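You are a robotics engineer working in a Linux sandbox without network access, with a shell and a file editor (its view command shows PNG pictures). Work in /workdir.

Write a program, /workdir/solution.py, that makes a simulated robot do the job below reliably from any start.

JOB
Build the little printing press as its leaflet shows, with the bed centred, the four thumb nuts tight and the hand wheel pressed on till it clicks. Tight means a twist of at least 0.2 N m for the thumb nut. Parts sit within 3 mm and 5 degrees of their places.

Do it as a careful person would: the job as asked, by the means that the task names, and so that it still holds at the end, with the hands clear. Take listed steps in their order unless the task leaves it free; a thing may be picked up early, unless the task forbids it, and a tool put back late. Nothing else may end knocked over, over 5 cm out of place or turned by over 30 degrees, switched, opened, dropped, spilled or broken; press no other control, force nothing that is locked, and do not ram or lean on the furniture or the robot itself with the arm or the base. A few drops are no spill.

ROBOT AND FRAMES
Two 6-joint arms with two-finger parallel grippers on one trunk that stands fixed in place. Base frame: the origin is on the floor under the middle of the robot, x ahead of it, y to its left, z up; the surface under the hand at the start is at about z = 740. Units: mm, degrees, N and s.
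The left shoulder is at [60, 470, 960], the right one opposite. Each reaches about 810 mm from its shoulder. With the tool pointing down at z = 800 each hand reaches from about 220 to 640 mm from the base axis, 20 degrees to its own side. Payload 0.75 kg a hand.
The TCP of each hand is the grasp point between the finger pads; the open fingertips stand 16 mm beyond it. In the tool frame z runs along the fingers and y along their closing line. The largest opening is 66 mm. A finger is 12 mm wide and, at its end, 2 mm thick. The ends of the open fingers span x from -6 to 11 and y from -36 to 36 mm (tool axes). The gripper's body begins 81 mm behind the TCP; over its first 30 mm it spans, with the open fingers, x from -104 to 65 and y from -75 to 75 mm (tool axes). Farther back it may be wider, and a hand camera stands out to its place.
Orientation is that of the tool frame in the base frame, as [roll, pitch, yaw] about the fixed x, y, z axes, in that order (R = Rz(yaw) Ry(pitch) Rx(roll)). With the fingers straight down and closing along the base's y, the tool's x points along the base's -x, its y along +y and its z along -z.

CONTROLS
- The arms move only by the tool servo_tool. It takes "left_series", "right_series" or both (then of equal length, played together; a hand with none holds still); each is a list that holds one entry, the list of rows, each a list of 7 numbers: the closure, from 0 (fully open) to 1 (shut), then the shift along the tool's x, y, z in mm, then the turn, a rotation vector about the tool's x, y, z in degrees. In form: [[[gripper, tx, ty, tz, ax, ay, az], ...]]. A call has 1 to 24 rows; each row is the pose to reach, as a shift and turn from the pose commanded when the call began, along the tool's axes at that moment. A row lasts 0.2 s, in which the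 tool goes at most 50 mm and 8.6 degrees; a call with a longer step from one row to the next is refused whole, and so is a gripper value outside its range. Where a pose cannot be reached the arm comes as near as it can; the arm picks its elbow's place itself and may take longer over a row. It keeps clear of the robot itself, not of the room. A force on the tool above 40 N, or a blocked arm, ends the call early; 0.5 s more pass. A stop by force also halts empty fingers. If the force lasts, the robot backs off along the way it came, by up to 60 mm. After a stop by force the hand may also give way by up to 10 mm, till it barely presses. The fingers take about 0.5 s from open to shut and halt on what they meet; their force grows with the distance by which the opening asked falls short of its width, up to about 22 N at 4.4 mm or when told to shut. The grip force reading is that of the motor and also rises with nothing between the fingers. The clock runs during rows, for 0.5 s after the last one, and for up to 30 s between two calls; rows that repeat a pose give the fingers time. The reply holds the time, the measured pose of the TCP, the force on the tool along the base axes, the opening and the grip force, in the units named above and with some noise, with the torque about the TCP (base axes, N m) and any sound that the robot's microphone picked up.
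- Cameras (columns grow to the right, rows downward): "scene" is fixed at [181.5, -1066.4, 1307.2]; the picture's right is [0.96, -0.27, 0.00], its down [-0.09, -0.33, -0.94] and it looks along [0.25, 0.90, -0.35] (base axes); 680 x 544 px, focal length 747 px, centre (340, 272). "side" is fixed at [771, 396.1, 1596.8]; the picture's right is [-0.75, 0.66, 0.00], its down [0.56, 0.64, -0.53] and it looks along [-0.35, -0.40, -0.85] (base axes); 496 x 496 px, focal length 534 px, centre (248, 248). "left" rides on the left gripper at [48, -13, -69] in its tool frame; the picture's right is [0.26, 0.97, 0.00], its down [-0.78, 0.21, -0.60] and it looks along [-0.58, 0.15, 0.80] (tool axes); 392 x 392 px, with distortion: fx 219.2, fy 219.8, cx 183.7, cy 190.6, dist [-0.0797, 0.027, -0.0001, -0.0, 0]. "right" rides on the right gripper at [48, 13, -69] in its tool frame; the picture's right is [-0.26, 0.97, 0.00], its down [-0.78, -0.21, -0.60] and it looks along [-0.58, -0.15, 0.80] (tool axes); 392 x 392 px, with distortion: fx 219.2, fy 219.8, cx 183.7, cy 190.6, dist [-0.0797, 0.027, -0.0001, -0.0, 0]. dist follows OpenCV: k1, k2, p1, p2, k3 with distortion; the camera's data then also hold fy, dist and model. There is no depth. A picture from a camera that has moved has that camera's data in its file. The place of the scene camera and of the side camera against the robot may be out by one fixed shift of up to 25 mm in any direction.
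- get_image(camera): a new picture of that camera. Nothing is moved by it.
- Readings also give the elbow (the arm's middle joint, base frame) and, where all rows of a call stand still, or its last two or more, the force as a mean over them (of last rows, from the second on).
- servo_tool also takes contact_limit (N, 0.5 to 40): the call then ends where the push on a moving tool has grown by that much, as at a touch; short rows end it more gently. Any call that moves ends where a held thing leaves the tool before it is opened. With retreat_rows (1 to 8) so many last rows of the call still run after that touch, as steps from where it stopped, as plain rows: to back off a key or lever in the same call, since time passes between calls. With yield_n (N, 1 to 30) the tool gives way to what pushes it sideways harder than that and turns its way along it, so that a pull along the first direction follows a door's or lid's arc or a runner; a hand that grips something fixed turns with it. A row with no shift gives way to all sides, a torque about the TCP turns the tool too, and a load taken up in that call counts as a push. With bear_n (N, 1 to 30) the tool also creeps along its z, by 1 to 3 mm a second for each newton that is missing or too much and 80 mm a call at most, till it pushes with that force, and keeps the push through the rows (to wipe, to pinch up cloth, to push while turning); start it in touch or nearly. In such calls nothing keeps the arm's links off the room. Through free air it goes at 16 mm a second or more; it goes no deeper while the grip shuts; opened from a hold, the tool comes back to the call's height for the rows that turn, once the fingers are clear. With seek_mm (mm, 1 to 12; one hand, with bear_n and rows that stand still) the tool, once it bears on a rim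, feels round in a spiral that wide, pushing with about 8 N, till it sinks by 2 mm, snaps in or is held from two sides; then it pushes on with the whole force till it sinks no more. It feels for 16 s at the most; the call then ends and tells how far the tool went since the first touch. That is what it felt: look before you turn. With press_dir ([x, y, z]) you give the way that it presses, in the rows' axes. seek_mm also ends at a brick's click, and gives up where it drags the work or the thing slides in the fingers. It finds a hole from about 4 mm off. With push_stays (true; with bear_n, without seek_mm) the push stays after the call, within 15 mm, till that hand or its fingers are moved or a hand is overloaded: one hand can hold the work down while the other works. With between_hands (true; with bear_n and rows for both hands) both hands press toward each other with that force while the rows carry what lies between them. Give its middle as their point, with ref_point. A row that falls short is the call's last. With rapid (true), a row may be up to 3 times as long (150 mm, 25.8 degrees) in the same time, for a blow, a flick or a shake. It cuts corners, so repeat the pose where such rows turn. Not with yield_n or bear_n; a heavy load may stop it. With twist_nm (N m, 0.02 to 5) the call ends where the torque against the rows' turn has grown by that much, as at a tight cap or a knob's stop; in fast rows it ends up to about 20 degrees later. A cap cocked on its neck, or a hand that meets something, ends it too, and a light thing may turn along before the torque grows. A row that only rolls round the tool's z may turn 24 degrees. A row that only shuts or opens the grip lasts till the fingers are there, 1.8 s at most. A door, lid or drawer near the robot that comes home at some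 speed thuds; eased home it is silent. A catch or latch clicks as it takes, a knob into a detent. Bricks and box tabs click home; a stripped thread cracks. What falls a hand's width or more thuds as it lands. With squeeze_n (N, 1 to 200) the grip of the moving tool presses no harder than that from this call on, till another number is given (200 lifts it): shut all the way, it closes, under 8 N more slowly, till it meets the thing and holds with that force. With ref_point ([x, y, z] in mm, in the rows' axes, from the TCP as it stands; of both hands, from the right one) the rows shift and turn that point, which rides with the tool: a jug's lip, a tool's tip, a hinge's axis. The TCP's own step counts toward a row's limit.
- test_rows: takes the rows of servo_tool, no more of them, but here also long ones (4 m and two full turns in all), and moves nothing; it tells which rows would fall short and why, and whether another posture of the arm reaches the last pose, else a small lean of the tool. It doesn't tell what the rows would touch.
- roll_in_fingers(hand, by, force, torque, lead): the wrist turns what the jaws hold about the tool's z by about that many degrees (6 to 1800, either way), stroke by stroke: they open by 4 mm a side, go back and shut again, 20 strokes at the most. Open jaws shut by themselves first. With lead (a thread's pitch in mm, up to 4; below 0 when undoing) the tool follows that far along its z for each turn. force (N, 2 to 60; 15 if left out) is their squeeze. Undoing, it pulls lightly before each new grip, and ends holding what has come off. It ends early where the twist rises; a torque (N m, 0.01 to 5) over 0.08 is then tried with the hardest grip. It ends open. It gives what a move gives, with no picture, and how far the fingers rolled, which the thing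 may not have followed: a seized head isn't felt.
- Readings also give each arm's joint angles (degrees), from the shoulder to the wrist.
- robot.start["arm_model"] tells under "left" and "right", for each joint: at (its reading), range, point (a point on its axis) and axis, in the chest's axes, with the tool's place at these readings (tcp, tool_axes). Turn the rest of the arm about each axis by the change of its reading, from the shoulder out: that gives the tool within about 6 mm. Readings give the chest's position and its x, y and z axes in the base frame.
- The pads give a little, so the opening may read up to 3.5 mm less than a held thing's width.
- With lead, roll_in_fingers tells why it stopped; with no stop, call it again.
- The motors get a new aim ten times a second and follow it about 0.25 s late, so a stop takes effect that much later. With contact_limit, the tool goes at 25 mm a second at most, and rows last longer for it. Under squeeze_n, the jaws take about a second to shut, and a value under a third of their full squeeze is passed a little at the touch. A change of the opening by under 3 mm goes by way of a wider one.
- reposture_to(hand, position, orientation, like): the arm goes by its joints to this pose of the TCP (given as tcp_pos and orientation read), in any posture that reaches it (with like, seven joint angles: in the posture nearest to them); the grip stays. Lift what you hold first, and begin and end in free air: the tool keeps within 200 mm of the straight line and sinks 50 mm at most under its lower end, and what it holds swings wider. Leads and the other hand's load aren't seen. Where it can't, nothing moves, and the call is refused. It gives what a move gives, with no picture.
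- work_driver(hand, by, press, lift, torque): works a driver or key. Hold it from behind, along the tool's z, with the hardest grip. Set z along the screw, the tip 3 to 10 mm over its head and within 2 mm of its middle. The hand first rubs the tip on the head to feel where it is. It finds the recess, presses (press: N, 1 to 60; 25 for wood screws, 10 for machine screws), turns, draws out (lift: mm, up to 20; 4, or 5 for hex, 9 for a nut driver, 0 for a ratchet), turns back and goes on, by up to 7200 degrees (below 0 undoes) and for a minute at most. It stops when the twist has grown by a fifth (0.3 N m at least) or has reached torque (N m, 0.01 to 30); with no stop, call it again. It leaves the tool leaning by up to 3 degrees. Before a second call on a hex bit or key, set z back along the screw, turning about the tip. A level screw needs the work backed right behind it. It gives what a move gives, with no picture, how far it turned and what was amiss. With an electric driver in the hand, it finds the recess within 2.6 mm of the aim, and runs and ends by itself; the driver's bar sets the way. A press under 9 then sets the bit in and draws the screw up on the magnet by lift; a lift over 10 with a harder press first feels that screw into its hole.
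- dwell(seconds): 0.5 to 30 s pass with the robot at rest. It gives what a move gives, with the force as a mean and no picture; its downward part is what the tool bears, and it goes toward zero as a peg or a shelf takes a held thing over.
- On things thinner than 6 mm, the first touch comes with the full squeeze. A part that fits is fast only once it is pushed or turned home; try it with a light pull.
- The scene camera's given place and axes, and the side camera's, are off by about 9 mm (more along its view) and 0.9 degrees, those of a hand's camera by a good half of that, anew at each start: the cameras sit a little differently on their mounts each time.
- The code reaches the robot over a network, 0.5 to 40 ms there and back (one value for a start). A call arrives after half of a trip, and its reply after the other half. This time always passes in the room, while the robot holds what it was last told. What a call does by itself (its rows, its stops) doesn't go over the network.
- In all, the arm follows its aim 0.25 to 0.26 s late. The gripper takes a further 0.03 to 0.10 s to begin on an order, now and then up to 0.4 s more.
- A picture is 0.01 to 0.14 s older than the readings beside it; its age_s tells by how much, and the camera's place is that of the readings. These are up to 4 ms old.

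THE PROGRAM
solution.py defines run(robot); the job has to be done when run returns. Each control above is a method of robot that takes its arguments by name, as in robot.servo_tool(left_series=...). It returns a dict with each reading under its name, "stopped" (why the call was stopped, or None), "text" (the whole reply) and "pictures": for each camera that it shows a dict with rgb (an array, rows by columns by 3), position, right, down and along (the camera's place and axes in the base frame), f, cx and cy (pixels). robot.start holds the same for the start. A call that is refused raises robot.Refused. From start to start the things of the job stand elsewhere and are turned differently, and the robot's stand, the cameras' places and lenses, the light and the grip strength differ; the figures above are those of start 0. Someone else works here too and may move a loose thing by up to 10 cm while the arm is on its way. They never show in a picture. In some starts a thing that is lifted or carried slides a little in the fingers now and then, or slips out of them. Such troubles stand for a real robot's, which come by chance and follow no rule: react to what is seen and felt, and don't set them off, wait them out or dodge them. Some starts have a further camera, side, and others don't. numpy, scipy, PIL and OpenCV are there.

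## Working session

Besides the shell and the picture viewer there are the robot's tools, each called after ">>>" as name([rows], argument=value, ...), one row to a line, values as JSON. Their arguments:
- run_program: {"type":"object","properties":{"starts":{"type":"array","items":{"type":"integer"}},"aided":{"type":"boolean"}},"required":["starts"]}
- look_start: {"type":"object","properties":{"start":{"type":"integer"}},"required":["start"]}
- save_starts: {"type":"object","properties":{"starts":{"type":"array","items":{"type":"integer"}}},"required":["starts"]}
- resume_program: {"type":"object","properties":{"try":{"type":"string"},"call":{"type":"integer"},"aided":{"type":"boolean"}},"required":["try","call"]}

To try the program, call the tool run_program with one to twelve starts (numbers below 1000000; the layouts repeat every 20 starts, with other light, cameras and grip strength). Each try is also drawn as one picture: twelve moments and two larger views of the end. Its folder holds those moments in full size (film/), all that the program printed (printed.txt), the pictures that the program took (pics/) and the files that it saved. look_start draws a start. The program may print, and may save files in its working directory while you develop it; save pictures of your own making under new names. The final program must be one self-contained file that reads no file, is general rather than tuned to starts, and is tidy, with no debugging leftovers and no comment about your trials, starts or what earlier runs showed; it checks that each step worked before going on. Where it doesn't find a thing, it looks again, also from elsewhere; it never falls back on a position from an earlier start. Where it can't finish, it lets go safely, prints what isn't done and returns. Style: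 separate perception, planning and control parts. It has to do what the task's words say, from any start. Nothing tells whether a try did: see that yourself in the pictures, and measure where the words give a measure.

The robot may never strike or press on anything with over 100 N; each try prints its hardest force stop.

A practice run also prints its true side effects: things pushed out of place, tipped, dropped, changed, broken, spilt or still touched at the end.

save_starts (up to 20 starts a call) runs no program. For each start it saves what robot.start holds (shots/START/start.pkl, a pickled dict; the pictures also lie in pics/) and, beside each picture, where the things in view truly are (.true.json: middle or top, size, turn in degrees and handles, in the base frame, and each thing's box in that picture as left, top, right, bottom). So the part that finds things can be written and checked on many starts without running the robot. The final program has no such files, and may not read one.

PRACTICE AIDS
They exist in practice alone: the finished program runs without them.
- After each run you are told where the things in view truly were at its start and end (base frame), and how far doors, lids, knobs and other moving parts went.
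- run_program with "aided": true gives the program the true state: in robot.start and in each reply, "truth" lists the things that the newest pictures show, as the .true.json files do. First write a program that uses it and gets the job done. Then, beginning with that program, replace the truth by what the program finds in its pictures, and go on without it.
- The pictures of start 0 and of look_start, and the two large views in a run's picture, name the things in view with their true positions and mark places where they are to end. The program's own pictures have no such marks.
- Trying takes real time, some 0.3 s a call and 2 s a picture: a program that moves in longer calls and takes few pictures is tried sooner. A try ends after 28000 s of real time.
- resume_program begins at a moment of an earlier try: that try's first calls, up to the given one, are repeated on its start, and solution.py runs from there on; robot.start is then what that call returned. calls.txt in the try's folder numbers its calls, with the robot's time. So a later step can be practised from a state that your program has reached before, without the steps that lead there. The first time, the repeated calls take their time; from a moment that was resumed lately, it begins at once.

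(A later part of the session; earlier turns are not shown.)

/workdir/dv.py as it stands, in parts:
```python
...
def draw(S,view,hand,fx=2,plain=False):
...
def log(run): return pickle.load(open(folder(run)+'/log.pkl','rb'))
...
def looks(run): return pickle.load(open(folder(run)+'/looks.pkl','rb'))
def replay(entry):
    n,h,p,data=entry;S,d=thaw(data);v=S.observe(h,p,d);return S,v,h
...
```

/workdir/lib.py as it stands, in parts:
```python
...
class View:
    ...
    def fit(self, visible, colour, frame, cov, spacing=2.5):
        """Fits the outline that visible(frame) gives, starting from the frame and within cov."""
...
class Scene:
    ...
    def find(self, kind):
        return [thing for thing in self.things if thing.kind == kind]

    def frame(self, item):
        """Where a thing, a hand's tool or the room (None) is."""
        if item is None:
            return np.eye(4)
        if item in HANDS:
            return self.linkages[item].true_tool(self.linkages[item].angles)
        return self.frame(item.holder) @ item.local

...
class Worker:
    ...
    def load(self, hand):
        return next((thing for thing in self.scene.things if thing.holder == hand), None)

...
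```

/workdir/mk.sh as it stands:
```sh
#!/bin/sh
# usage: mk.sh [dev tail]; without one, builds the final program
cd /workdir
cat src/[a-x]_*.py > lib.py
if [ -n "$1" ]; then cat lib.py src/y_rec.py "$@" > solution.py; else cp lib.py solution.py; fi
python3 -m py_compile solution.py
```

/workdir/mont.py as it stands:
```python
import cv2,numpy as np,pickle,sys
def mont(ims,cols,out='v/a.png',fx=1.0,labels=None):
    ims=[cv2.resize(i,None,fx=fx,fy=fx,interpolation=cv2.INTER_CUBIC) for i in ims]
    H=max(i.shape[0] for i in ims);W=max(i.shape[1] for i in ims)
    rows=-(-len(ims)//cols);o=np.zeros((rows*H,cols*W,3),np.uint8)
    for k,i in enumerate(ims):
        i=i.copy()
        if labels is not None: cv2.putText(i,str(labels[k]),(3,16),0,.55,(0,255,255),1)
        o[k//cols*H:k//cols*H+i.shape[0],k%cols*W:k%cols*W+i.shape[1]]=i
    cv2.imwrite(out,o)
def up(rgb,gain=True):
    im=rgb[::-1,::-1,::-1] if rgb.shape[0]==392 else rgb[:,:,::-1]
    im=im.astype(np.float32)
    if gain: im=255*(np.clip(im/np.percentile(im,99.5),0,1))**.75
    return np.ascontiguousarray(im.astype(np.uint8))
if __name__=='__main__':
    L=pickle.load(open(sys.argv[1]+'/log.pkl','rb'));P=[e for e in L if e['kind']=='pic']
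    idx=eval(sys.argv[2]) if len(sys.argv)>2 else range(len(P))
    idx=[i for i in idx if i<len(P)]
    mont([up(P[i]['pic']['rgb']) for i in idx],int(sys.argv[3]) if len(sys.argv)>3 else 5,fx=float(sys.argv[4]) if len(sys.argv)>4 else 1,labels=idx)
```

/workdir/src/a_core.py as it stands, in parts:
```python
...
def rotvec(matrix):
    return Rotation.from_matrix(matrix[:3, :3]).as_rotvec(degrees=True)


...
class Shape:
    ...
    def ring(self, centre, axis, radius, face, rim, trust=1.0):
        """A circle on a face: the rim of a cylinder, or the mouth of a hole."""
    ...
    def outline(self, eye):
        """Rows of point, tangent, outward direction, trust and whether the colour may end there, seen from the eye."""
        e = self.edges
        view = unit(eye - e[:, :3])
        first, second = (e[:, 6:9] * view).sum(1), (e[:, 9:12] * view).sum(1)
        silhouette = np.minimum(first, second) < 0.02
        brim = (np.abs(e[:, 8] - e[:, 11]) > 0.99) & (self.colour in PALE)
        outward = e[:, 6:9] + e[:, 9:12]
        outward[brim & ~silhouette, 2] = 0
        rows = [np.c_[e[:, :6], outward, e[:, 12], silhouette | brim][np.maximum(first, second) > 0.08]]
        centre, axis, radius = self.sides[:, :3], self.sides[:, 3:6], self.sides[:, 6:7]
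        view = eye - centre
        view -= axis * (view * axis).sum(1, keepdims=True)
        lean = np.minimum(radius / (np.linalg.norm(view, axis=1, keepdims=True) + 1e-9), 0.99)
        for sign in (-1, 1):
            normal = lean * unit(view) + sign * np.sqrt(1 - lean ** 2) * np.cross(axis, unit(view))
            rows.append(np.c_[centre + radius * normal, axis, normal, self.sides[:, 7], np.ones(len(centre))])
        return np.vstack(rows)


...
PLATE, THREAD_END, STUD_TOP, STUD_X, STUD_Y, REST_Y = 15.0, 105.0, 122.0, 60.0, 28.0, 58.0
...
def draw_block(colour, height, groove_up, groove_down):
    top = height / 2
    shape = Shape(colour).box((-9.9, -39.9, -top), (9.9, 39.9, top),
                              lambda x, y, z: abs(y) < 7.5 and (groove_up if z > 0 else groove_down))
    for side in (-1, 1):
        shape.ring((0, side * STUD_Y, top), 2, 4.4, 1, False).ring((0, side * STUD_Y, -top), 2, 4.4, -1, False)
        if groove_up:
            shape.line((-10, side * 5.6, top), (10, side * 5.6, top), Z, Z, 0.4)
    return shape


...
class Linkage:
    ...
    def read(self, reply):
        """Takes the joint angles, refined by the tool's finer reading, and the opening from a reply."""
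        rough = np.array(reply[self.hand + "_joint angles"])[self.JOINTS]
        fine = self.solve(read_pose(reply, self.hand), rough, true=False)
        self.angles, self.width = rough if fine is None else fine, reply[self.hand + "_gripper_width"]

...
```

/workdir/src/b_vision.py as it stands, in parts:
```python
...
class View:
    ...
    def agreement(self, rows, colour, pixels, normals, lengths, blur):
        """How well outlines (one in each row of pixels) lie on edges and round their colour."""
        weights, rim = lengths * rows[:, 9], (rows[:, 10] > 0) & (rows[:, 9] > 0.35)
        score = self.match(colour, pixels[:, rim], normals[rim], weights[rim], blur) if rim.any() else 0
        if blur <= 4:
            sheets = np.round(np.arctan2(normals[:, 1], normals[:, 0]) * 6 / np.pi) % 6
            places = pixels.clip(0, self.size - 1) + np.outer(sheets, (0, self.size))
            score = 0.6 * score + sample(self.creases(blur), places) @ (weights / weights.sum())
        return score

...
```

```bash
cd /workdir && cat src/e_hand.py src/f_job.py src/y_rec.py t1.py dv.py lk.py tv.py tp.py
```

```text
# ======================================================================================================
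# Control: looking, taking and putting
# ======================================================================================================

# Hand poses (x, y, z, yaw, pitch) from which the left camera sees its half of the table; the right mirrors them.
VIEWS = ((340, 110, 930, -15, -5), (450, 110, 930, -20, 0), (550, 220, 915, -5, 0), (480, 300, 920, 0, -5),
         (340, 300, 930, 0, -10))
PARK = (230, 380, 980, 0, 10)
SLIP = spreads(0.2, 4, 4, 6, 0.4, 0.4)          # how a held part may have moved, in its own frame
PECKS = [(0, 0), (0, 0)] + [(r * np.cos(a), r * np.sin(a)) for r, n in ((1.3, 5), (2.6, 9))
                            for a in np.linspace(0, 2 * np.pi, n, endpoint=False)]


def mirrored(hand, x, y, z, yaw, pitch):
    return pose((x, SIDE[hand] * y, z), downward(SIDE[hand] * yaw, pitch))


def other(hand):
    return HANDS[hand == "left"]


class Worker:
    """The skills that the leaflet's steps are made of."""

    def __init__(self, robot):
        self.scene = Scene(robot.start)
        self.planner = Planner(self.scene)
        self.rig = Rig(robot, self.scene.linkages)
        self.arms = self.rig.arms
        self.parked = dict.fromkeys(HANDS, False)

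    @property
    def base(self):
        return self.scene.find("base")[0]

    def load(self, hand):
        return next((thing for thing in self.scene.things if thing.holder == hand), None)

    def look(self, hand, doubted=None):
        doubted, load = dict(doubted or {}), self.load(hand)
        if load:
            self.scene.loosen(load, SLIP / 100)
            doubted[load] = SLIP
        return self.scene.observe(hand, self.rig.robot.get_image(camera=hand)["pictures"][hand], doubted)

    def park(self, hand):
        if not self.parked[hand]:
            self.arms[hand].sweep(self.planner.route(hand, mirrored(hand, *PARK), self.load(hand)), 40)
            self.parked[hand] = True

    def travel(self, hand, target, alone=True):
        if alone:
            self.park(other(hand))
        self.parked[hand] = False
        self.arms[hand].sweep(self.planner.route(hand, target, self.load(hand)))

    def rise(self, hand, height):
        arm = self.arms[hand]
        arm.line(self.planner.within_reach(hand, shifted(arm.tool, Z * height)), free=False)

    def missing(self):
        return [kind for kind in ORDER if sum(not thing.lost for thing in self.scene.find(kind)) < COUNTS[kind]]

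    def survey(self):
        for hand in HANDS:
            for view in VIEWS:
                self.travel(hand, mirrored(hand, *view))
                self.look(hand)

    def pick(self, hand, thing, goal, upright=False):
        """Takes a thing by a grasp that suits the goal; returns the turn in which it is to be put there."""
        arm, scene, hold = self.arms[hand], self.scene, HOLDS[thing.kind]
        for _ in range(4):
            plan, expected = self.planner.transfer(hand, thing, goal, upright), scene.frame(thing)
            if plan is None:
                raise Trouble(f"the {hand} hand has no grasp for the {thing}")
            grasp = plan.pick_turn @ plan.grasp
            arm.closure = 0.0
            self.travel(hand, shifted(expected @ grasp, Z * 55))
            self.look(hand)
            if not thing.fit:
                raise Trouble(f"the {thing} is not where it was")
            if np.abs(offset(expected, scene.frame(thing))).max() < 8:
                break
        arm.closure = max(1 - (hold.width + 2 * hold.room) / OPENING, 0)
        arm.line(shifted(scene.frame(thing) @ grasp, Z * 24))
        self.look(hand)
        target = scene.frame(thing) @ grasp
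        arm.settle(shifted(target, Z * 22), (1.5, 1.5, 4, 2, 2, 2), tries=2)
        arm.line(target, 5)
        arm.settle(target, (1.5, 1.5, 1.2, 2, 2, 2), tries=2)
        arm.grip(0, squeeze_n=200)
        if not hold.width - 5 < arm.linkage.width < hold.width + 3:
            raise Trouble(f"the fingers did not close on the {thing}")
        local = inverse(arm.tool) @ scene.frame(thing) @ plan.pick_turn
        across = np.sign(local[1, 0]) * Y
        local = pose(local[:3, 3] * (1, 0, 1), rot(np.cross(local[:3, 0], across) / RAD) @ local[:3, :3])
        scene.put(thing, hand, local, spreads(0.3, 2, 1.5, 2, 0.5, 0.5))
        self.rise(hand, 35)
        self.look(hand)
        return plan.place_turn

    def release(self, hand, thing, holder, local, cov):
        """Lets go of a thing that stands at a pose in its new holder, and draws the hand up."""
        arm, hold = self.arms[hand], HOLDS[thing.kind]
        arm.grip(hold.width + 2 * min(hold.room, 5))
        self.scene.put(thing, holder, local, cov)
        self.rise(hand, 40)

    def set_down(self, hand, thing, frame):
        """Stands the held thing on the table."""
        arm, scene = self.arms[hand], self.scene
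        self.travel(hand, shifted(frame, Z * 35) @ inverse(thing.local))
        self.look(hand)
        arm.line(shifted(frame, Z * 8) @ inverse(thing.local))
        arm.line(shifted(frame, Z * -1.5) @ inverse(thing.local), 3, free=False)
        frame = pose((*scene.frame(thing)[:2, 3], frame[2, 3]), frame[:3, :3])
        self.release(hand, thing, None, frame, spreads(3, 3, 0.2, 0.2, 0.2, 3))
        self.look(hand)

    def shift(self, thing, hands, wish, avoid=()):
        """Moves a loose thing to a free place near the wished-for one."""
        for hand in hands:
            for frame in self.planner.free_places(hand, thing, wish, avoid)[:12:4]:
                if self.planner.transfer(hand, thing, frame):
                    self.set_down(hand, thing, frame @ self.pick(hand, thing, frame))
                    return
        raise Trouble(f"the {thing} cannot be moved")

    def aim(self, thing, seat, height, aside=(0, 0)):
        """The tool's pose that brings the held thing to a height above its seat."""
        return self.scene.frame(self.base) @ shifted(seat, (*aside, height)) @ inverse(thing.local)

    def astray(self, thing, seat):
        """A thing's shift and turn from its seat, in the base's axes."""
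        frame = inverse(self.scene.frame(self.base)) @ self.scene.frame(thing)
        return np.r_[frame[:3, 3] - seat[:3, 3], rotvec(frame @ inverse(seat))]

    def enter(self, hand, thing, seat, entry, over):
        """Feels for the way in at the height entry above the seat, coming down from the height over."""
        arm = self.arms[hand]
        self.travel(hand, self.aim(thing, seat, over + 24))
        self.look(hand)
        arm.line(self.aim(thing, seat, entry + 12))
        self.look(hand)
        for aside in PECKS:
            foot = apply(thing.local, seat[2, :3] * -STANDING[thing.kind])
            arm.line(self.aim(thing, seat, entry + 6, aside), 3)
            arm.settle(self.aim(thing, seat, entry + 3.5, aside), (0.5, 0.5, 1.5, 1, 1, 0.7), foot)
            before = self.astray(thing, seat)
            arm.line(self.aim(thing, seat, entry - 7, aside), 2.5, free=False)
            print("peck", thing, np.round(aside, 1), "before", before, "after", self.astray(thing, seat), self.rig.reply[hand + "_force"])
            if self.astray(thing, seat)[2] < entry - 4:
                return
            arm.line(self.aim(thing, seat, entry + 9, aside), 5, free=False)
            self.look(hand)
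        raise Trouble(f"the {thing} does not go in")

    def lower(self, hand, thing, seat, height):
        """Slides the thing down to a height above its seat, easing it past the ledge where a stud's thread ends."""
        arm, aside, catches = self.arms[hand], np.zeros(2), 0
        ledge = THREAD_END + STANDING[thing.kind] - seat[2, 3]
        while catches < 12:
            start = self.astray(thing, seat)[2]
            goal = max(height - 1.5, start - 20, ledge - 5 if start > ledge - 2.5 else -np.inf)
            arm.line(self.aim(thing, seat, goal, aside), 4, free=False)
            astray = self.astray(thing, seat)
            print("lower", round(goal, 1), astray, self.rig.reply[hand + "_force"])
            if astray[2] < height + 1.2:
                return
            if astray[2] < goal + 2.8:
                aside = (aside + astray[:2]) / 2 if astray[2] < ledge - 2.5 else aside
                continue
            if astray[2] < height + 2.5 and catches:
                return
            catches += 1
            aside = np.array(PECKS[catches]) * 0.7 - 0.4 * astray[:2]
            arm.line(self.aim(thing, seat, astray[2] + 5, aside), 3, free=False)
        raise Trouble(f"the {thing} sticks on its way down")


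# ======================================================================================================
# The job
# ======================================================================================================

BENCH = pose((305, 10, TABLE), rot(Z * -108))       # where both hands reach all of the base from above


Seat = collections.namedtuple("Seat", "kind hand local entry")      # entry: its height above the seat at first touch


def seat(kind, hand, x, y, z, yaw, entry):
    return Seat(kind, hand, pose((x, y, z), rot(Z * yaw)), entry)


def on_studs(kind, floor, ys=(0,)):
    return [seat(kind, hand, -SIDE[hand] * STUD_X, y, floor + STANDING[kind], 0, STUD_TOP - floor)
            for hand in HANDS for y in ys]


LEAFLET = [
    *on_studs("saddle", PLATE),
    seat("black roller", "right", 0, 0, 38.6, 90, 9),
    seat("rest", "left", 0, REST_Y, PLATE + 23, 90, 8), seat("rest", "right", 0, -REST_Y, PLATE + 23, 90, 8),
    *on_studs("spacer", 39),
    seat("bed", "left", 0, 0, 60.6, 0, 6),
    seat("silver roller", "right", 0, 0, 83.6, -90, 9),
    *on_studs("clamp", 84),
    *on_studs("nut", 106, (STUD_Y, -STUD_Y)),
    seat("wheel", "right", AXLE_COLLAR + HUB_FACE, 0, 83.6, -90, 0),
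]


class Builder(Worker):
    """Follows the leaflet."""

    def way_to_bench(self, count=12):
        start = self.scene.frame(self.base)
        turn = wrapped(heading(BENCH[:3, 0]) - heading(start[:3, 0]))
        return [pose(start[:3, 3] + share * (BENCH - start)[:3, 3], rot(Z * turn * share) @ start[:3, :3])
                for share in np.linspace(0, 1, count + 1)]

    def clear_way(self):
        """Moves aside the loose parts that stand between the base and the bench."""
        for _ in range(12):
            way = self.way_to_bench()
            things = self.planner.in_the_way(way, self.base.shape, 18, self.base)
            if not things:
                return
            thing = max(things, key=lambda t: STANDING[t.kind])
            twins = sorted(self.scene.find(thing.kind), key=lambda t: -self.scene.frame(t)[1, 3])
            hand = HANDS[twins.index(thing) >= len(twins) / 2]
            avoid = [apply(frame, self.base.shape.skeleton * 1.25)[::4, :2] for frame in way]
            self.shift(thing, (hand, other(hand)), (270, SIDE[hand] * 230), avoid)
        raise Trouble("the way for the base does not get clear")

    def stud_grip(self, hand, frame):
        stud = apply(frame, (-SIDE[hand] * STUD_X, -STUD_Y, 62))
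        axes = downward(heading(stud - self.scene.linkages[hand].shoulder) - SIDE[hand] * 38, 38)
        return pose(stud - axes @ (2, 0, 8), axes)

    def draw_base(self):
        """Draws the base to the bench with both hands, each holding a near stud."""
        scene, base = self.scene, self.base
        for hand in HANDS:
            arm = self.arms[hand]
            arm.closure = 0.4
            self.travel(hand, shifted(self.stud_grip(hand, scene.frame(base)), Z * 105), alone=hand == "left")
            self.look(hand)
            arm.line(self.stud_grip(hand, scene.frame(base)), 15)
            arm.settle(self.stud_grip(hand, scene.frame(base)), (2, 2, 3, 3, 3, 3), tries=2)
            arm.grip(0, squeeze_n=200)
            print("stud", arm.linkage.width)
        for _ in range(6):
            way = self.way_to_bench(40)
            distance = np.linalg.norm(way[-1][:3, 3] - way[0][:3, 3])
            if distance < 25:
                break
            way = way[1:][:int(40 * 110 / distance)]
            way = way[::-1][::int(200 / distance) + 1][::-1]
            stopped = self.rig.play({arm: arm.lead(arm.through([self.stud_grip(hand, frame) for frame in way]))
                                     for hand, arm in self.arms.items()})
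            left, right = (apply(self.arms[hand].tool, (2, 0, 8)) for hand in HANDS)
            axes = rot(Z * heading(right - left))
            base.local = pose((*((left + right) / 2 + axes[:, 1] * STUD_Y)[:2], TABLE), axes)
            print("drag", stopped, way[-1][:3, 3], heading(way[-1][:3, 0]), base.local[:3, 3], heading(axes[:, 0]), left, right, [a.linkage.width for a in self.arms.values()])
        self.rig.play({arm: [arm.angles] for arm in self.arms.values()})
        scene.put(base, None, base.local, spreads(6, 6, 0.2, 0.2, 0.2, 4))
        for hand in HANDS:
            self.arms[hand].grip(30)
            self.rise(hand, 110)
            self.look(hand)
            self.park(hand)

    def choose(self, seat):
        """The loose part of the seat's kind that lies farthest to its hand's side."""
        loose = [thing for thing in self.scene.find(seat.kind) if thing.holder is None]
        return max(loose, key=lambda thing: SIDE[seat.hand] * self.scene.frame(thing)[1, 3])

    def mount(self, seat):
        hand, thing = seat.hand, self.choose(seat)
        above = 4 if seat.kind == "saddle" else 0
        local = seat.local @ self.pick(hand, thing, self.scene.frame(self.base) @ shifted(seat.local, Z * above))
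        self.enter(hand, thing, local, seat.entry, STUD_TOP + STANDING[seat.kind] - local[2, 3])
        self.lower(hand, thing, local, above)
        self.release(hand, thing, self.base, seat.local, spreads(0.4, 0.4, 0.4, 0.3, 0.3, 0.3))
        self.look(hand)
        print("seated", thing, self.astray(thing, seat.local), thing.fit and thing.fit[3:])


# ---- development only
import pickle, time, sys, os
np.set_printoptions(suppress=True, linewidth=200, precision=1)
class Recorder:
    def __init__(self, robot, calls=0):
        self.robot, self.start, self.Refused, self.log = robot, robot.start, robot.Refused, [("start", {}, robot.start)]
        self.calls = calls
    def __getattr__(self, name):
        def call(**kw):
            r = getattr(self.robot, name)(**kw)
            self.calls += 1
            self.log.append((name, kw, r))
            return r
        return call
    def save(self):
        pickle.dump(self.log, open("log.pkl", "wb"))
def freeze(x):
    import io
    class P(pickle.Pickler):
        def persistent_id(self, o):
            if isinstance(o, Recorder): return "robot"
            if isinstance(o, Shape): return "shape:" + [k for k, s in SHAPES.items() if s is o][0]
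            if isinstance(o, type) and globals().get(o.__name__) is o and o.__module__ == Shape.__module__: return "class:" + o.__name__
            if isinstance(o, dict) and "stopped" in o: return "reply"
    f = io.BytesIO(); P(f, 2).dump(x); return f.getvalue()
def thaw(data, robot=None):
    import io
    class U(pickle.Unpickler):
        def persistent_load(self, k):
            if k == "robot": return robot
            if k == "reply": return robot and robot.start
            return (SHAPES if k[0] == "s" else globals())[k[6:]]
    return U(io.BytesIO(data)).load()
_observe = Scene.observe
LOOKS = []
def observe(self, hand, picture, doubted=None):
    LOOKS.append((REC.calls, hand, picture, freeze((self, doubted))))
    return _observe(self, hand, picture, doubted)
Scene.observe = observe
def mark(b, name):
    print(f"== {name} call {REC.calls} clock {b.rig.reply.get('clock')} real {time.time() - T0:.0f}")
    open(f"state{REC.calls}.pkl", "wb").write(freeze(b))
def session(robot, work, resume=None):
    global REC, T0
    T0 = time.time()
    REC = Recorder(robot, resume[1] if resume else 0)
    b = thaw(open(f"/workdir/runs/{resume[0]}/state{resume[1]}.pkl", "rb").read(), REC) if resume else Builder(REC)
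    try:
        work(b)
    except Exception:
        import traceback; print(traceback.format_exc()[-700:])
    pickle.dump(LOOKS, open("looks.pkl", "wb"))
    REC.log = [(n, k, {a: v for a, v in r.items() if a != "pictures"}) if n != "start" else (n, k, r) for n, k, r in REC.log]
    REC.save()
def work(b):
    for s in LEAFLET[:7]:
        b.mount(s); mark(b, s.kind)
def run(robot):
    session(robot, work, ("014_start54", 100))
import sys,pickle,json,glob,time
import numpy as np
exec(open('/workdir/lib.py').read()+open('/workdir/src/y_rec.py').read().split('_observe =')[0],globals())
import mont
np.set_printoptions(suppress=True,linewidth=220,precision=1)
KIND={'press base':'base','black saddle block':'saddle','white spacer block':'spacer','red clamp block':'clamp','bed rest':'rest','press bed':'bed','thumb nut':'nut','black roller':'black roller','silver roller':'silver roller'}
def truths(T):
    out=[]
    for t in T:
        k=KIND.get(t['name'])
        if not k: continue
        c=np.array(t['centre'],float);yaw=t['yaw']+(90 if k=='rest' else 0)
        if k=='base': c[2]-=61
        elif abs(c[2]-740-STANDING[k])<1.1: c[2]=740+STANDING[k]
        if k=='silver roller': c+=rot(Z*yaw)@[0,-20.5,0]
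        out.append((k,pose(c,rot(Z*yaw))))
    return out
def draw(S,view,hand,fx=2,plain=False):
    im=cv2.resize(np.ascontiguousarray(mont.up(view.rgb)[::-1,::-1]),None,fx=fx,fy=fx,interpolation=cv2.INTER_CUBIC)
    def dots(P,col):
        if not plain:
            for p in view.pixels(P): cv2.circle(im,tuple((((p+.5)*fx-.5)*8).astype(int)),7 if fx>1.4 else 4,col,-1,16,3)
    P=apply(inverse(S.mount(hand)),finger_outline(S.linkages[hand].width)[:,:3]);dots(P[view.shows(P)],(255,255,0))
    for t in S.things:
        seen=inverse(S.camera(hand))@S.frame(t);rows,_=S.visibility(view,t.shape,S.screens(hand,t))(seen)
        dots(apply(seen,rows[:,:3]),(0,0,255) if t.lost else (0,255,0) if t.fit else (255,0,255))
    return np.ascontiguousarray(im[::-1,::-1])
def compare(S,T,show=True):
    TT=truths(T);A=[];B=[];nm=[];Yw=[]
    for t in S.things:
        c=[M for k,M in TT if k==t.kind]
        if c:
            F=S.frame(t);M=min(c,key=lambda M:np.linalg.norm(M[:3,3]-F[:3,3]));A.append(F[:3,3]);B.append(M[:3,3]);nm.append(t.kind+'?'*int(t.lost));Yw.append(0 if t.kind=='nut' else wrapped(heading(F[:3,0])-heading(M[:3,0]),180))
    A,B=np.array(A),np.array(B);d=A-B;m=np.median(d,0)
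    ok=np.linalg.norm(d-m,axis=1)<15;Rr=Rotation.align_vectors(A[ok]-A[ok].mean(0),B[ok]-B[ok].mean(0))[0];e=A-A[ok].mean(0)-Rr.apply(B-B[ok].mean(0));ya=Rr.as_rotvec(degrees=True)[2]
    miss=[k for k in COUNTS for i in range(COUNTS[k]-len(S.find(k)))]
    if show: print('shift',m.round(1),'rms %.1f'%np.sqrt(np.median((e**2).sum(1))),'bad',[(n,x.round(1).tolist(),round(float(y-ya),1)) for n,x,y in zip(nm,e,Yw) if np.linalg.norm(x)>2.5 or abs(y-ya)>2.5 or '?' in n],'missing',miss)
def folder(run): return sorted(glob.glob('/workdir/runs/'+run+'*'))[0]
def log(run): return pickle.load(open(folder(run)+'/log.pkl','rb'))
def state(run,n): return thaw(open(folder(run)+f'/state{n}.pkl','rb').read())
def looks(run): return pickle.load(open(folder(run)+'/looks.pkl','rb'))
def replay(entry):
    n,h,p,data=entry;S,d=thaw(data);v=S.observe(h,p,d);return S,v,h
def fits(S): return ' '.join(f'{t.kind[:6]}{"" if t.holder is None else "*"}:{t.fit.support:.2f}/{t.fit.likeness:.2f}' if t.fit else t.kind[:6]+'?' for t in S.things if t.fit or t.lost)
"""lk.py RUN "indices or c<call>" cols fx [plain]: redo looks with the current lib and draw them"""
from dv import *
K=looks(sys.argv[1]);idx=eval(sys.argv[2]);cols=int(sys.argv[3]) if len(sys.argv)>3 else 4;fx=float(sys.argv[4]) if len(sys.argv)>4 else 1
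ims=[];lab=[]
for i in idx:
    if i>=len(K): continue
    S,v,h=replay(K[i]);ims.append(draw(S,v,h,fx,len(sys.argv)>5));lab.append(f'{i%len(K)} c{K[i][0]} {h[0]}');print(lab[-1],fits(S))
mont.mont(ims,cols,labels=lab)
from dv import *
runs=sorted(glob.glob('runs/'+sys.argv[1]+'*'))
for run in runs:
    L=pickle.load(open(run+'/log.pkl','rb'));st=L[0][2];S=Scene(st);ims=[];t0=time.time()
    for n,kw,r in L[1:]:
        if n!='get_image':
            for k in S.linkages.values(): k.read(r)
            continue
        h=kw['camera'];v=S.observe(h,r['pictures'][h])
        if len(runs)==1:
            print(h,S.finger_looks[h],fits(S));ims.append(draw(S,v,h,2 if len(eval(sys.argv[2]))<5 else 1))
    print(run[-7:],'%.0fs'%(time.time()-t0),list(S.finger_looks.values()),end=' ');compare(S,st['truth'])
if ims: mont.mont([ims[i] for i in eval(sys.argv[2])],2 if len(eval(sys.argv[2]))<5 else 4)
from dv import *
b=state('014',100)
for s in LEAFLET[:-1]:
    t0=time.time();t=b.choose(s);g=b.scene.frame(b.base)@shifted(s.local,Z*4*(s.kind=='saddle'));p=b.planner.transfer(s.hand,t,g,s.kind=='nut')
    print(s.kind,s.hand,'%.1fs'%(time.time()-t0),p and (round(p.cost,1),apply(p.grasp,TIP),(b.scene.frame(t)@p.pick_turn@p.grasp)[:3,[0,2]].T.ravel()*10,(g@p.place_turn@p.grasp)[:3,[0,2]].T.ravel()*10))
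    t.holder,t.local=b.base,s.local
```

```bash
cd /workdir && ls runs | tail -20 && cat runs/017_start54/printed.txt | tail -40 && python3 lk.py 017 "[30,31,32,33]" 2 2 plain
```

```text
011_start32
011_start33
011_start34
011_start37
011_start38
012_start44
012_start45
012_start47
012_start48
012_start49
012_start52
012_start53
012_start54
012_start57
012_start58
013_start54
014_start54
015_start54
016_start54
017_start54
peck rest [0 0] before [ 0.   0.2 11.1 -0.5 -0.4 -0. ] after [-1.1  0.6  0.9  0.4  0.6 -0.2] [1.2, -1.7, 3.3]
lower -1.5 [-1.2  1.2  0.2  0.3  0.3 -0.1] [8.3, -11.3, 9.7]
seated rest [-0.1  0.2  0.7 -0.1  0.4 -0.1] (np.float64(0.9865853354013336), np.float64(0.6946366583701938), np.float64(0.9999999999880952), np.float64(208.553911982979))
== rest call 202 clock 294.3 real 219
peck rest [0 0] before [-0.1  0.   9.7 -0.2 -0.3  0.2] after [-0.2  0.   1.7 -0.2  0.   0. ] [-0.1, -0.4, 4.9]
lower -1.5 [-0.1  0.   1.4 -0.2  0.   0. ] [0.0, -0.8, 8.6]
lower -1.5 [-0.3  0.1  1.3 -0.1  0.1 -0.1] [1.1, 4.5, 12.6]
lower -1.5 [-0.3  0.1  1.4 -0.1  0.1 -0.1] [-0.1, -1.9, 11.8]
seated rest [-0.3 -0.1  1.2  0.1 -0.1 -0.1] (np.float64(0.8935409280586356), np.float64(0.224064494084518), np.float64(0.9999999999894736), np.float64(205.8982606054039))
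== rest call 229 clock 331.2 real 274
peck spacer [0 0] before [-1.3  1.8 91.1  0.  -0.3  0.3] after [-0.6  4.8 88.2  0.9 -0.4  0.2] [4.3, -1.0, 22.2]
peck spacer [0 0] before [-0.7  1.9 90.7 -0.1 -0.4 -0. ] after [-0.7  3.7 89.2  0.9 -0.3 -0.1] [0.2, -1.1, 24.5]
peck spacer [1.3 0. ] before [ 2.2  0.2 90.4  0.8  0.  -0.1] after [ 2.2  2.2 89.3  0.7 -0.4  0.1] [-1.8, 0.4, 21.1]
peck spacer [0.4 1.2] before [ 1.   1.  89.5  0.1  0.2 -0.2] after [ 2.7  3.  89.3  0.6 -0.5 -0.2] [0.0, -1.5, 22.8]
peck spacer [-1.1  0.8] before [-0.7  0.9 89.7  0.8  0.3 -0.2] after [ 0.2  3.  89.1  0.8 -0.6 -0.2] [-0.4, -1.6, 21.7]
peck spacer [-1.1 -0.8] before [-1.4 -0.5 89.8  0.2  0.1 -0.1] after [ 0.4  1.2 89.4  0.9 -0.6 -0.5] [0.9, -1.0, 22.5]
peck spacer [ 0.4 -1.2] before [ 0.9 -0.8 90.   0.1  0.3  0.1] after [ 1.9  0.9 89.6  0.7 -0.6 -0.2] [0.0, -1.3, 21.3]
peck spacer [2.6 0. ] before [ 2.6  0.2 90.3 -0.3  0.2 -0.3] after [ 3.9  3.1 89.7  0.7 -0.6 -0. ] [1.0, -2.4, 19.5]
peck spacer [2.  1.7] before [ 2.6  1.7 89.8  0.2  0.6 -0.3] after [ 2.7  2.1 89.4  0.5 -0.5  0. ] [0.2, -3.3, 18.7]
peck spacer [0.5 2.6] before [ 0.4  2.7 90.   0.  -0.  -0.1] after [ 1.6  3.8 89.7  0.8 -0.4 -0.4] [-0.1, -0.2, 17.0]
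peck spacer [-1.3  2.3] before [-1.5  2.6 90.9  0.4 -0.3 -0.3] after [-0.6  3.5 89.6  0.7 -0.5 -0.4] [-3.2, 5.4, 13.9]
peck spacer [-2.4  0.9] before [-2.4  0.8 90.1  0.4  0.2 -0.3] after [-1.1  3.  89.8  0.9 -0.9  0. ] [-4.3, 6.5, 12.3]
peck spacer [-2.4 -0.9] before [-2.3 -1.  90.1  0.6 -0.6 -0. ] after [-1.9 -0.3 89.9  0.7 -0.8 -0.1] [-1.7, -0.2, 16.7]
peck spacer [-1.3 -2.3] before [-0.2 -2.2 90.2  0.7 -0.1  0.3] after [ 1.  -0.2 90.   0.9 -0.8 -0.3] [-3.4, 3.0, 16.2]
peck spacer [ 0.5 -2.6] before [ 0.2 -3.1 90.3  0.1  0.5 -0.1] after [ 2.   0.2 90.1  0.6 -0.4  0.3] [-1.3, -1.9, 19.0]
peck spacer [ 2.  -1.7] before [ 1.4 -1.8 90.4 -0.1  0.7  0.2] after [ 3.6  1.7 89.9  0.6 -0.6  0.3] [0.2, -4.2, 18.0]
Traceback (most recent call last):
  File "solution.py", line 1530, in session
    work(b)
    ~~~~^^^
  File "solution.py", line 1538, in work
    b.mount(s); mark(b, s.kind)
    ~~~~~~~^^^
  File "solution.py", line 1475, in mount
    self.enter(hand, thing, local, seat.entry, STUD_TOP + STANDING[seat.kind] - local[2, 3])
    ~~~~~~~~~~^^^^^^^^^^^^^^^^^^^^^^^^^^^^^^^^^^^^^^^^^^^^^^^^^^^^^^^^^^^^^^^^^^^^^^^^^^^^^^
  File "solution.py", line 1348, in enter
    raise Trouble(f"the {thing} does not go in")
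<run_path>.Trouble: the spacer does not go in

30 c232 l nut:0.82/0.88 clamp:0.95/0.70 spacer:0.70/0.66 nut:0.92/0.87 bed:1.00/0.49
31 c234 l clamp:1.00/0.70 spacer:0.90/0.57 nut:0.96/0.87 bed:0.98/0.46
32 c240 l clamp:1.00/0.69 spacer*:0.74/0.37 nut:0.99/0.86 bed:0.97/0.38
33 c242 l base:0.98/0.78 clamp:1.00/0.67 saddle*:0.81/0.46 spacer*:0.93/0.59 rest*:0.90/0.55 saddle*:1.00/0.55 black *:0.95/0.62
```

View /workdir/v/a.png

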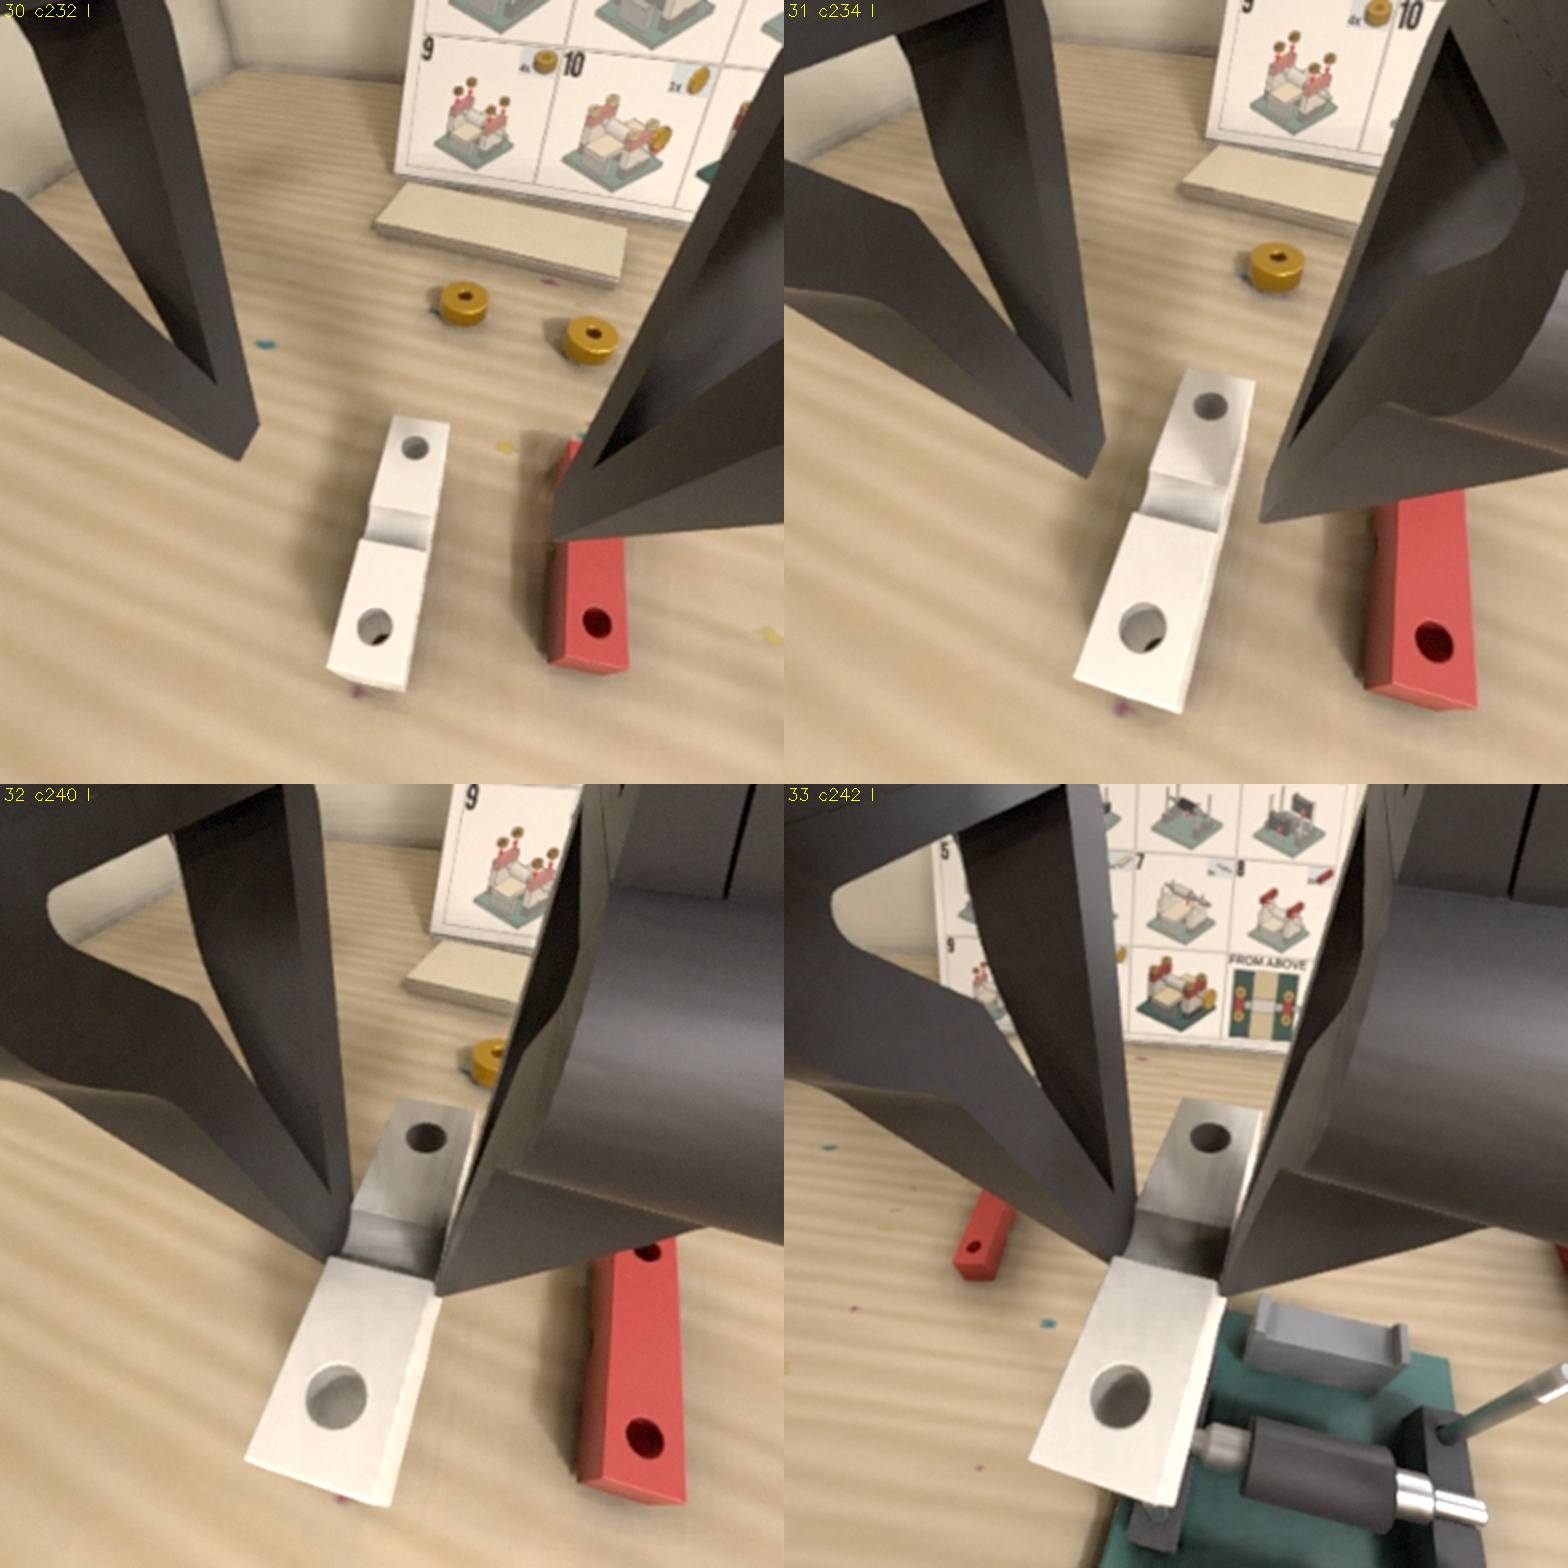

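```bash
cd /workdir && cat > z.py <<'E'
from dv import *
K=looks('017');ims=[]
for i in (30,31,32,33):
    S,v,h=replay(K[i]);im=draw(S,v,h,4)
    ims.append(im[560:1560,300:1000] if i!=30 else im[560:1560,450:1150])
    for t in S.find('spacer'):
        if t.fit: print(i,t.holder,t.local[:3,3],rotvec(t.local),S.frame(t)[:3,3],rotvec(S.frame(t)),np.sqrt(np.diag(S.cov)[t.slot]),t.fit[3:])
mont.mont(ims[1:],3)
E
python3 z.py
```

```text
30 None [431.  277.6 762.7] [  0.2   0.1 -83.9] [431.  277.6 762.7] [  0.2   0.1 -83.9] [1.  1.1 0.1 0.1 0.1 0.3] (np.float64(0.7007336482727307), np.float64(0.6639028921685476), np.float64(0.9999999999900399), np.float64(277.0491376359139))
31 None [431.1 277.2 762.8] [  0.2   0.1 -83.9] [431.1 277.2 762.8] [  0.2   0.1 -83.9] [1.  1.1 0.1 0.1 0.1 0.2] (np.float64(0.9011585488692778), np.float64(0.5659526686748216), np.float64(0.9999999999900399), np.float64(331.69578844036727))
32 left [ 4.4 -0.1 28.2] [ 126.9 -127.    -0.7] [430.1 278.2 790.9] [  0.5   1.7 -83. ] [0.2 0.2 0.2 0.3 0.4 0.2] (np.float64(0.7379544085437868), np.float64(0.36785300134745774), np.float64(0.9203187250904351), np.float64(308.52986542563815))
33 left [ 6.4 -0.5 24.7] [ 121.7 -124.8   -3.1] [330.4  73.5 905.9] [  1.5   0.7 -99.2] [0.2 0.2 0.2 0.2 0.5 0.2] (np.float64(0.9330732530655315), np.float64(0.5884231698211543), np.float64(0.8540433924965086), np.float64(282.49686123253514))
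```

View /workdir/v/a.png

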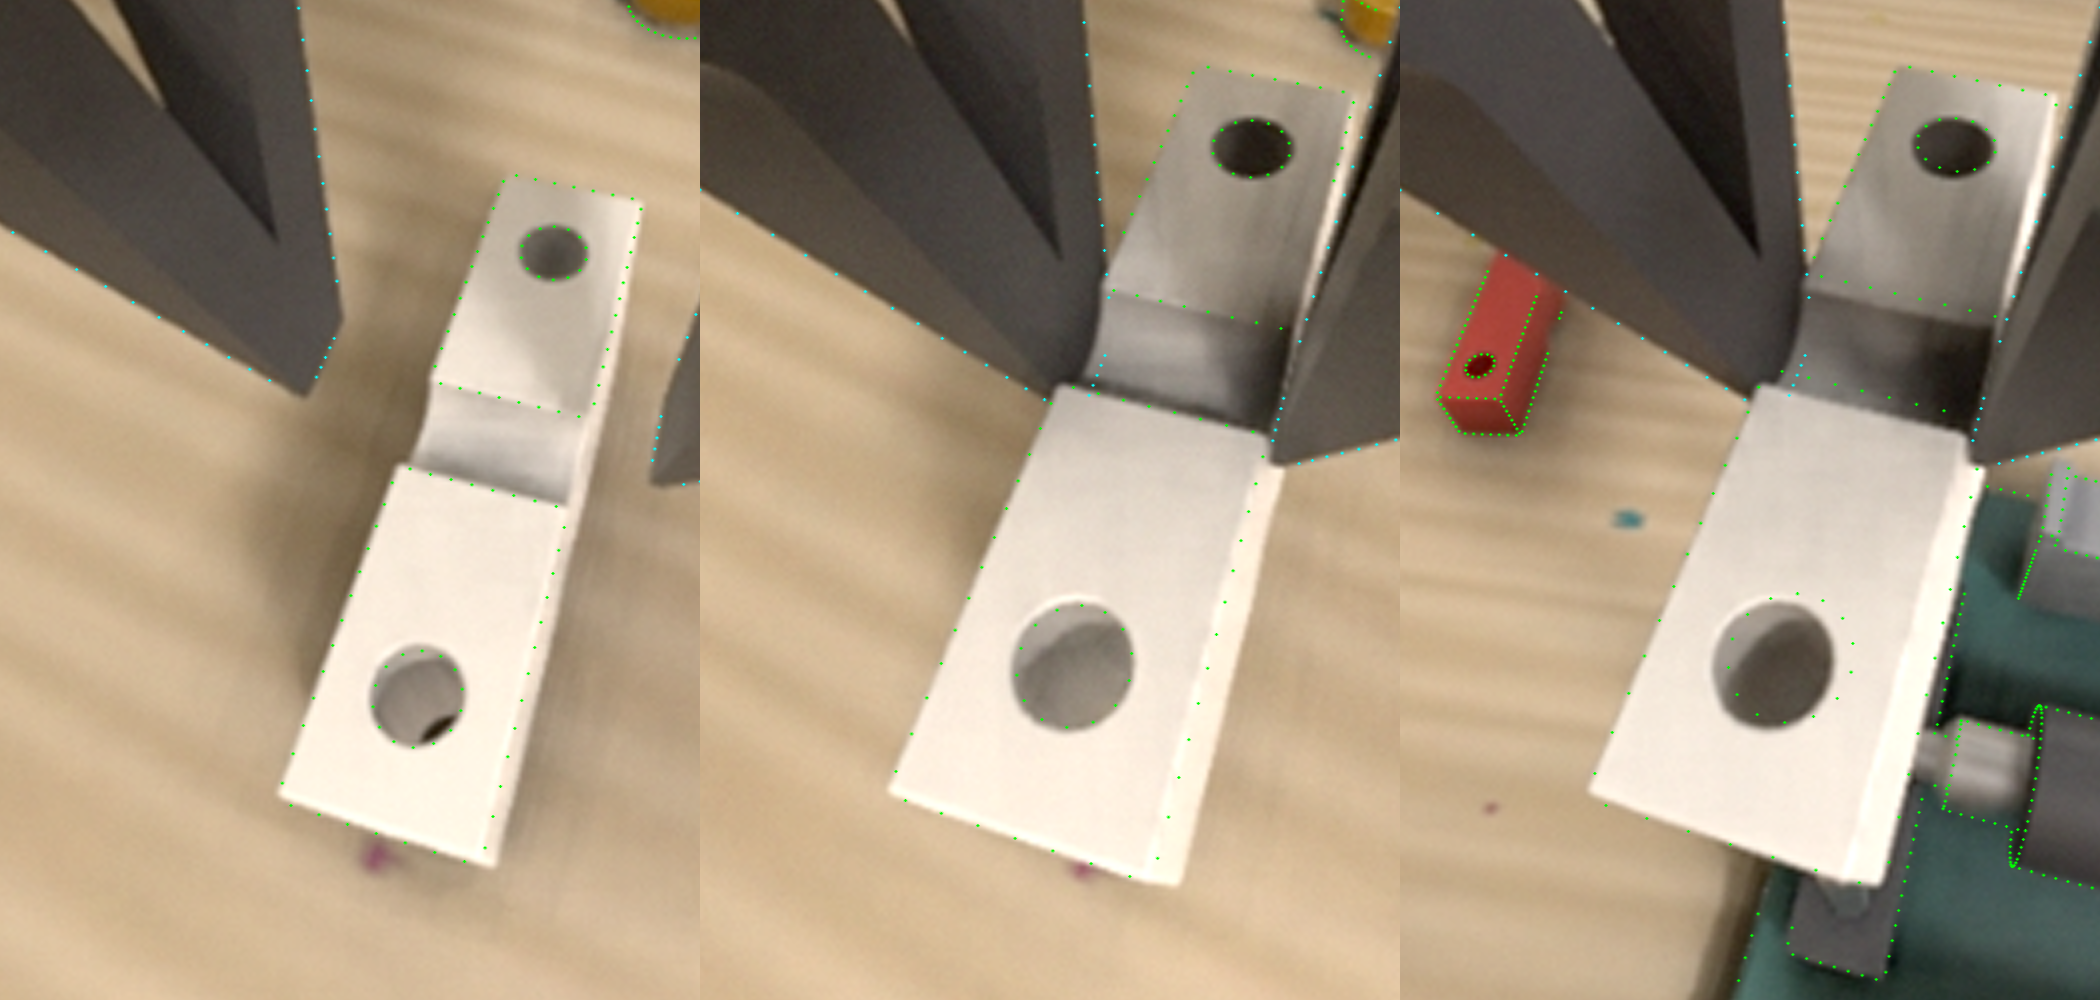

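```bash
cd /workdir && python3 - <<'E'
import re
s=open('src/a_core.py').read()
s=s.replace("[np.maximum(first, second) > 0.08]]","[np.maximum(first, second) > 0.025]]")
s=s.replace("silhouette = np.minimum(first, second) < 0.02","silhouette = np.minimum(first, second) < 0.025")
s=s.replace("shape.ring((0, side * STUD_Y, top), 2, 4.4, 1, False).ring((0, side * STUD_Y, -top), 2, 4.4, -1, False)","shape.ring((0, side * STUD_Y, top), 2, 4.4, 1, False, 1 if colour == \"black\" else 2.5)")
open('src/a_core.py','w').write(s)
s=open('src/b_vision.py').read()
s=s.replace("score = 0.6 * score + sample","score = 0.15 * blur * score + sample")
open('src/b_vision.py','w').write(s)
E
./mk.sh && python3 z.py && cat > z2.py <<'E'
from dv import *
ims=[]
for run in sorted(glob.glob('runs/012*'))[:8]:
    L=pickle.load(open(run+'/log.pkl','rb'))
    P=[r['pictures']['right'] for n,kw,r in L[1:] if n=='get_image' and kw['camera']=='right']
    ims.append(cv2.resize(mont.up(P[2]['rgb'].astype(np.float32))[60:300,20:330],None,fx=1.6,fy=1.6,interpolation=cv2.INTER_CUBIC))
mont.mont(ims,4)
E
cp v/a.png v/b.png; python3 z2.py; cat mont.py
```

```text
30 None [431.1 277.7 762.6] [  0.2   0.  -84. ] [431.1 277.7 762.6] [  0.2   0.  -84. ] [1.  1.1 0.1 0.1 0.1 0.3] (np.float64(0.6902533543169393), np.float64(0.6430577439286774), np.float64(0.9999999999944813), np.float64(301.02715984101235))
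31 None [431.1 277.1 762.8] [  0.2   0.1 -83.9] [431.1 277.1 762.8] [  0.2   0.1 -83.9] [1.  1.1 0.1 0.1 0.1 0.2] (np.float64(0.9218157083807693), np.float64(0.6210152869886526), np.float64(0.9999999999947035), np.float64(419.2174638439112))
32 left [ 4.4 -0.2 28.1] [ 127.1 -127.    -0.8] [430.1 278.1 791. ] [  0.5   1.6 -83. ] [0.2 0.2 0.2 0.2 0.2 0.2] (np.float64(0.7384164506795435), np.float64(0.4623573016120726), np.float64(0.8262711864363018), np.float64(337.7986460400774))
33 left [ 4.4 -0.  28.1] [ 126.6 -126.6    0.2] [332.7  73.4 902.8] [   3.5   -4.9 -100.6] [0.2 0.2 0.2 0.2 0.4 0.2] (np.float64(0.7428394835801854), np.float64(0.4283617865929537), np.float64(0.9316939890646743), np.float64(301.861352934495))
import cv2,numpy as np,pickle,sys
def mont(ims,cols,out='v/a.png',fx=1.0,labels=None):
    ims=[cv2.resize(i,None,fx=fx,fy=fx,interpolation=cv2.INTER_CUBIC) for i in ims]
    H=max(i.shape[0] for i in ims);W=max(i.shape[1] for i in ims)
    rows=-(-len(ims)//cols);o=np.zeros((rows*H,cols*W,3),np.uint8)
    for k,i in enumerate(ims):
        i=i.copy()
        if labels is not None: cv2.putText(i,str(labels[k]),(3,16),0,.55,(0,255,255),1)
        o[k//cols*H:k//cols*H+i.shape[0],k%cols*W:k%cols*W+i.shape[1]]=i
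    cv2.imwrite(out,o)
def up(rgb,gain=True):
    im=rgb[::-1,::-1,::-1] if rgb.shape[0]==392 else rgb[:,:,::-1]
    im=im.astype(np.float32)
    if gain: im=255*(np.clip(im/np.percentile(im,99.5),0,1))**.75
    return np.ascontiguousarray(im.astype(np.uint8))
if __name__=='__main__':
    L=pickle.load(open(sys.argv[1]+'/log.pkl','rb'));P=[e for e in L if e['kind']=='pic']
    idx=eval(sys.argv[2]) if len(sys.argv)>2 else range(len(P))
    idx=[i for i in idx if i<len(P)]
    mont([up(P[i]['pic']['rgb']) for i in idx],int(sys.argv[3]) if len(sys.argv)>3 else 5,fx=float(sys.argv[4]) if len(sys.argv)>4 else 1,labels=idx)
```

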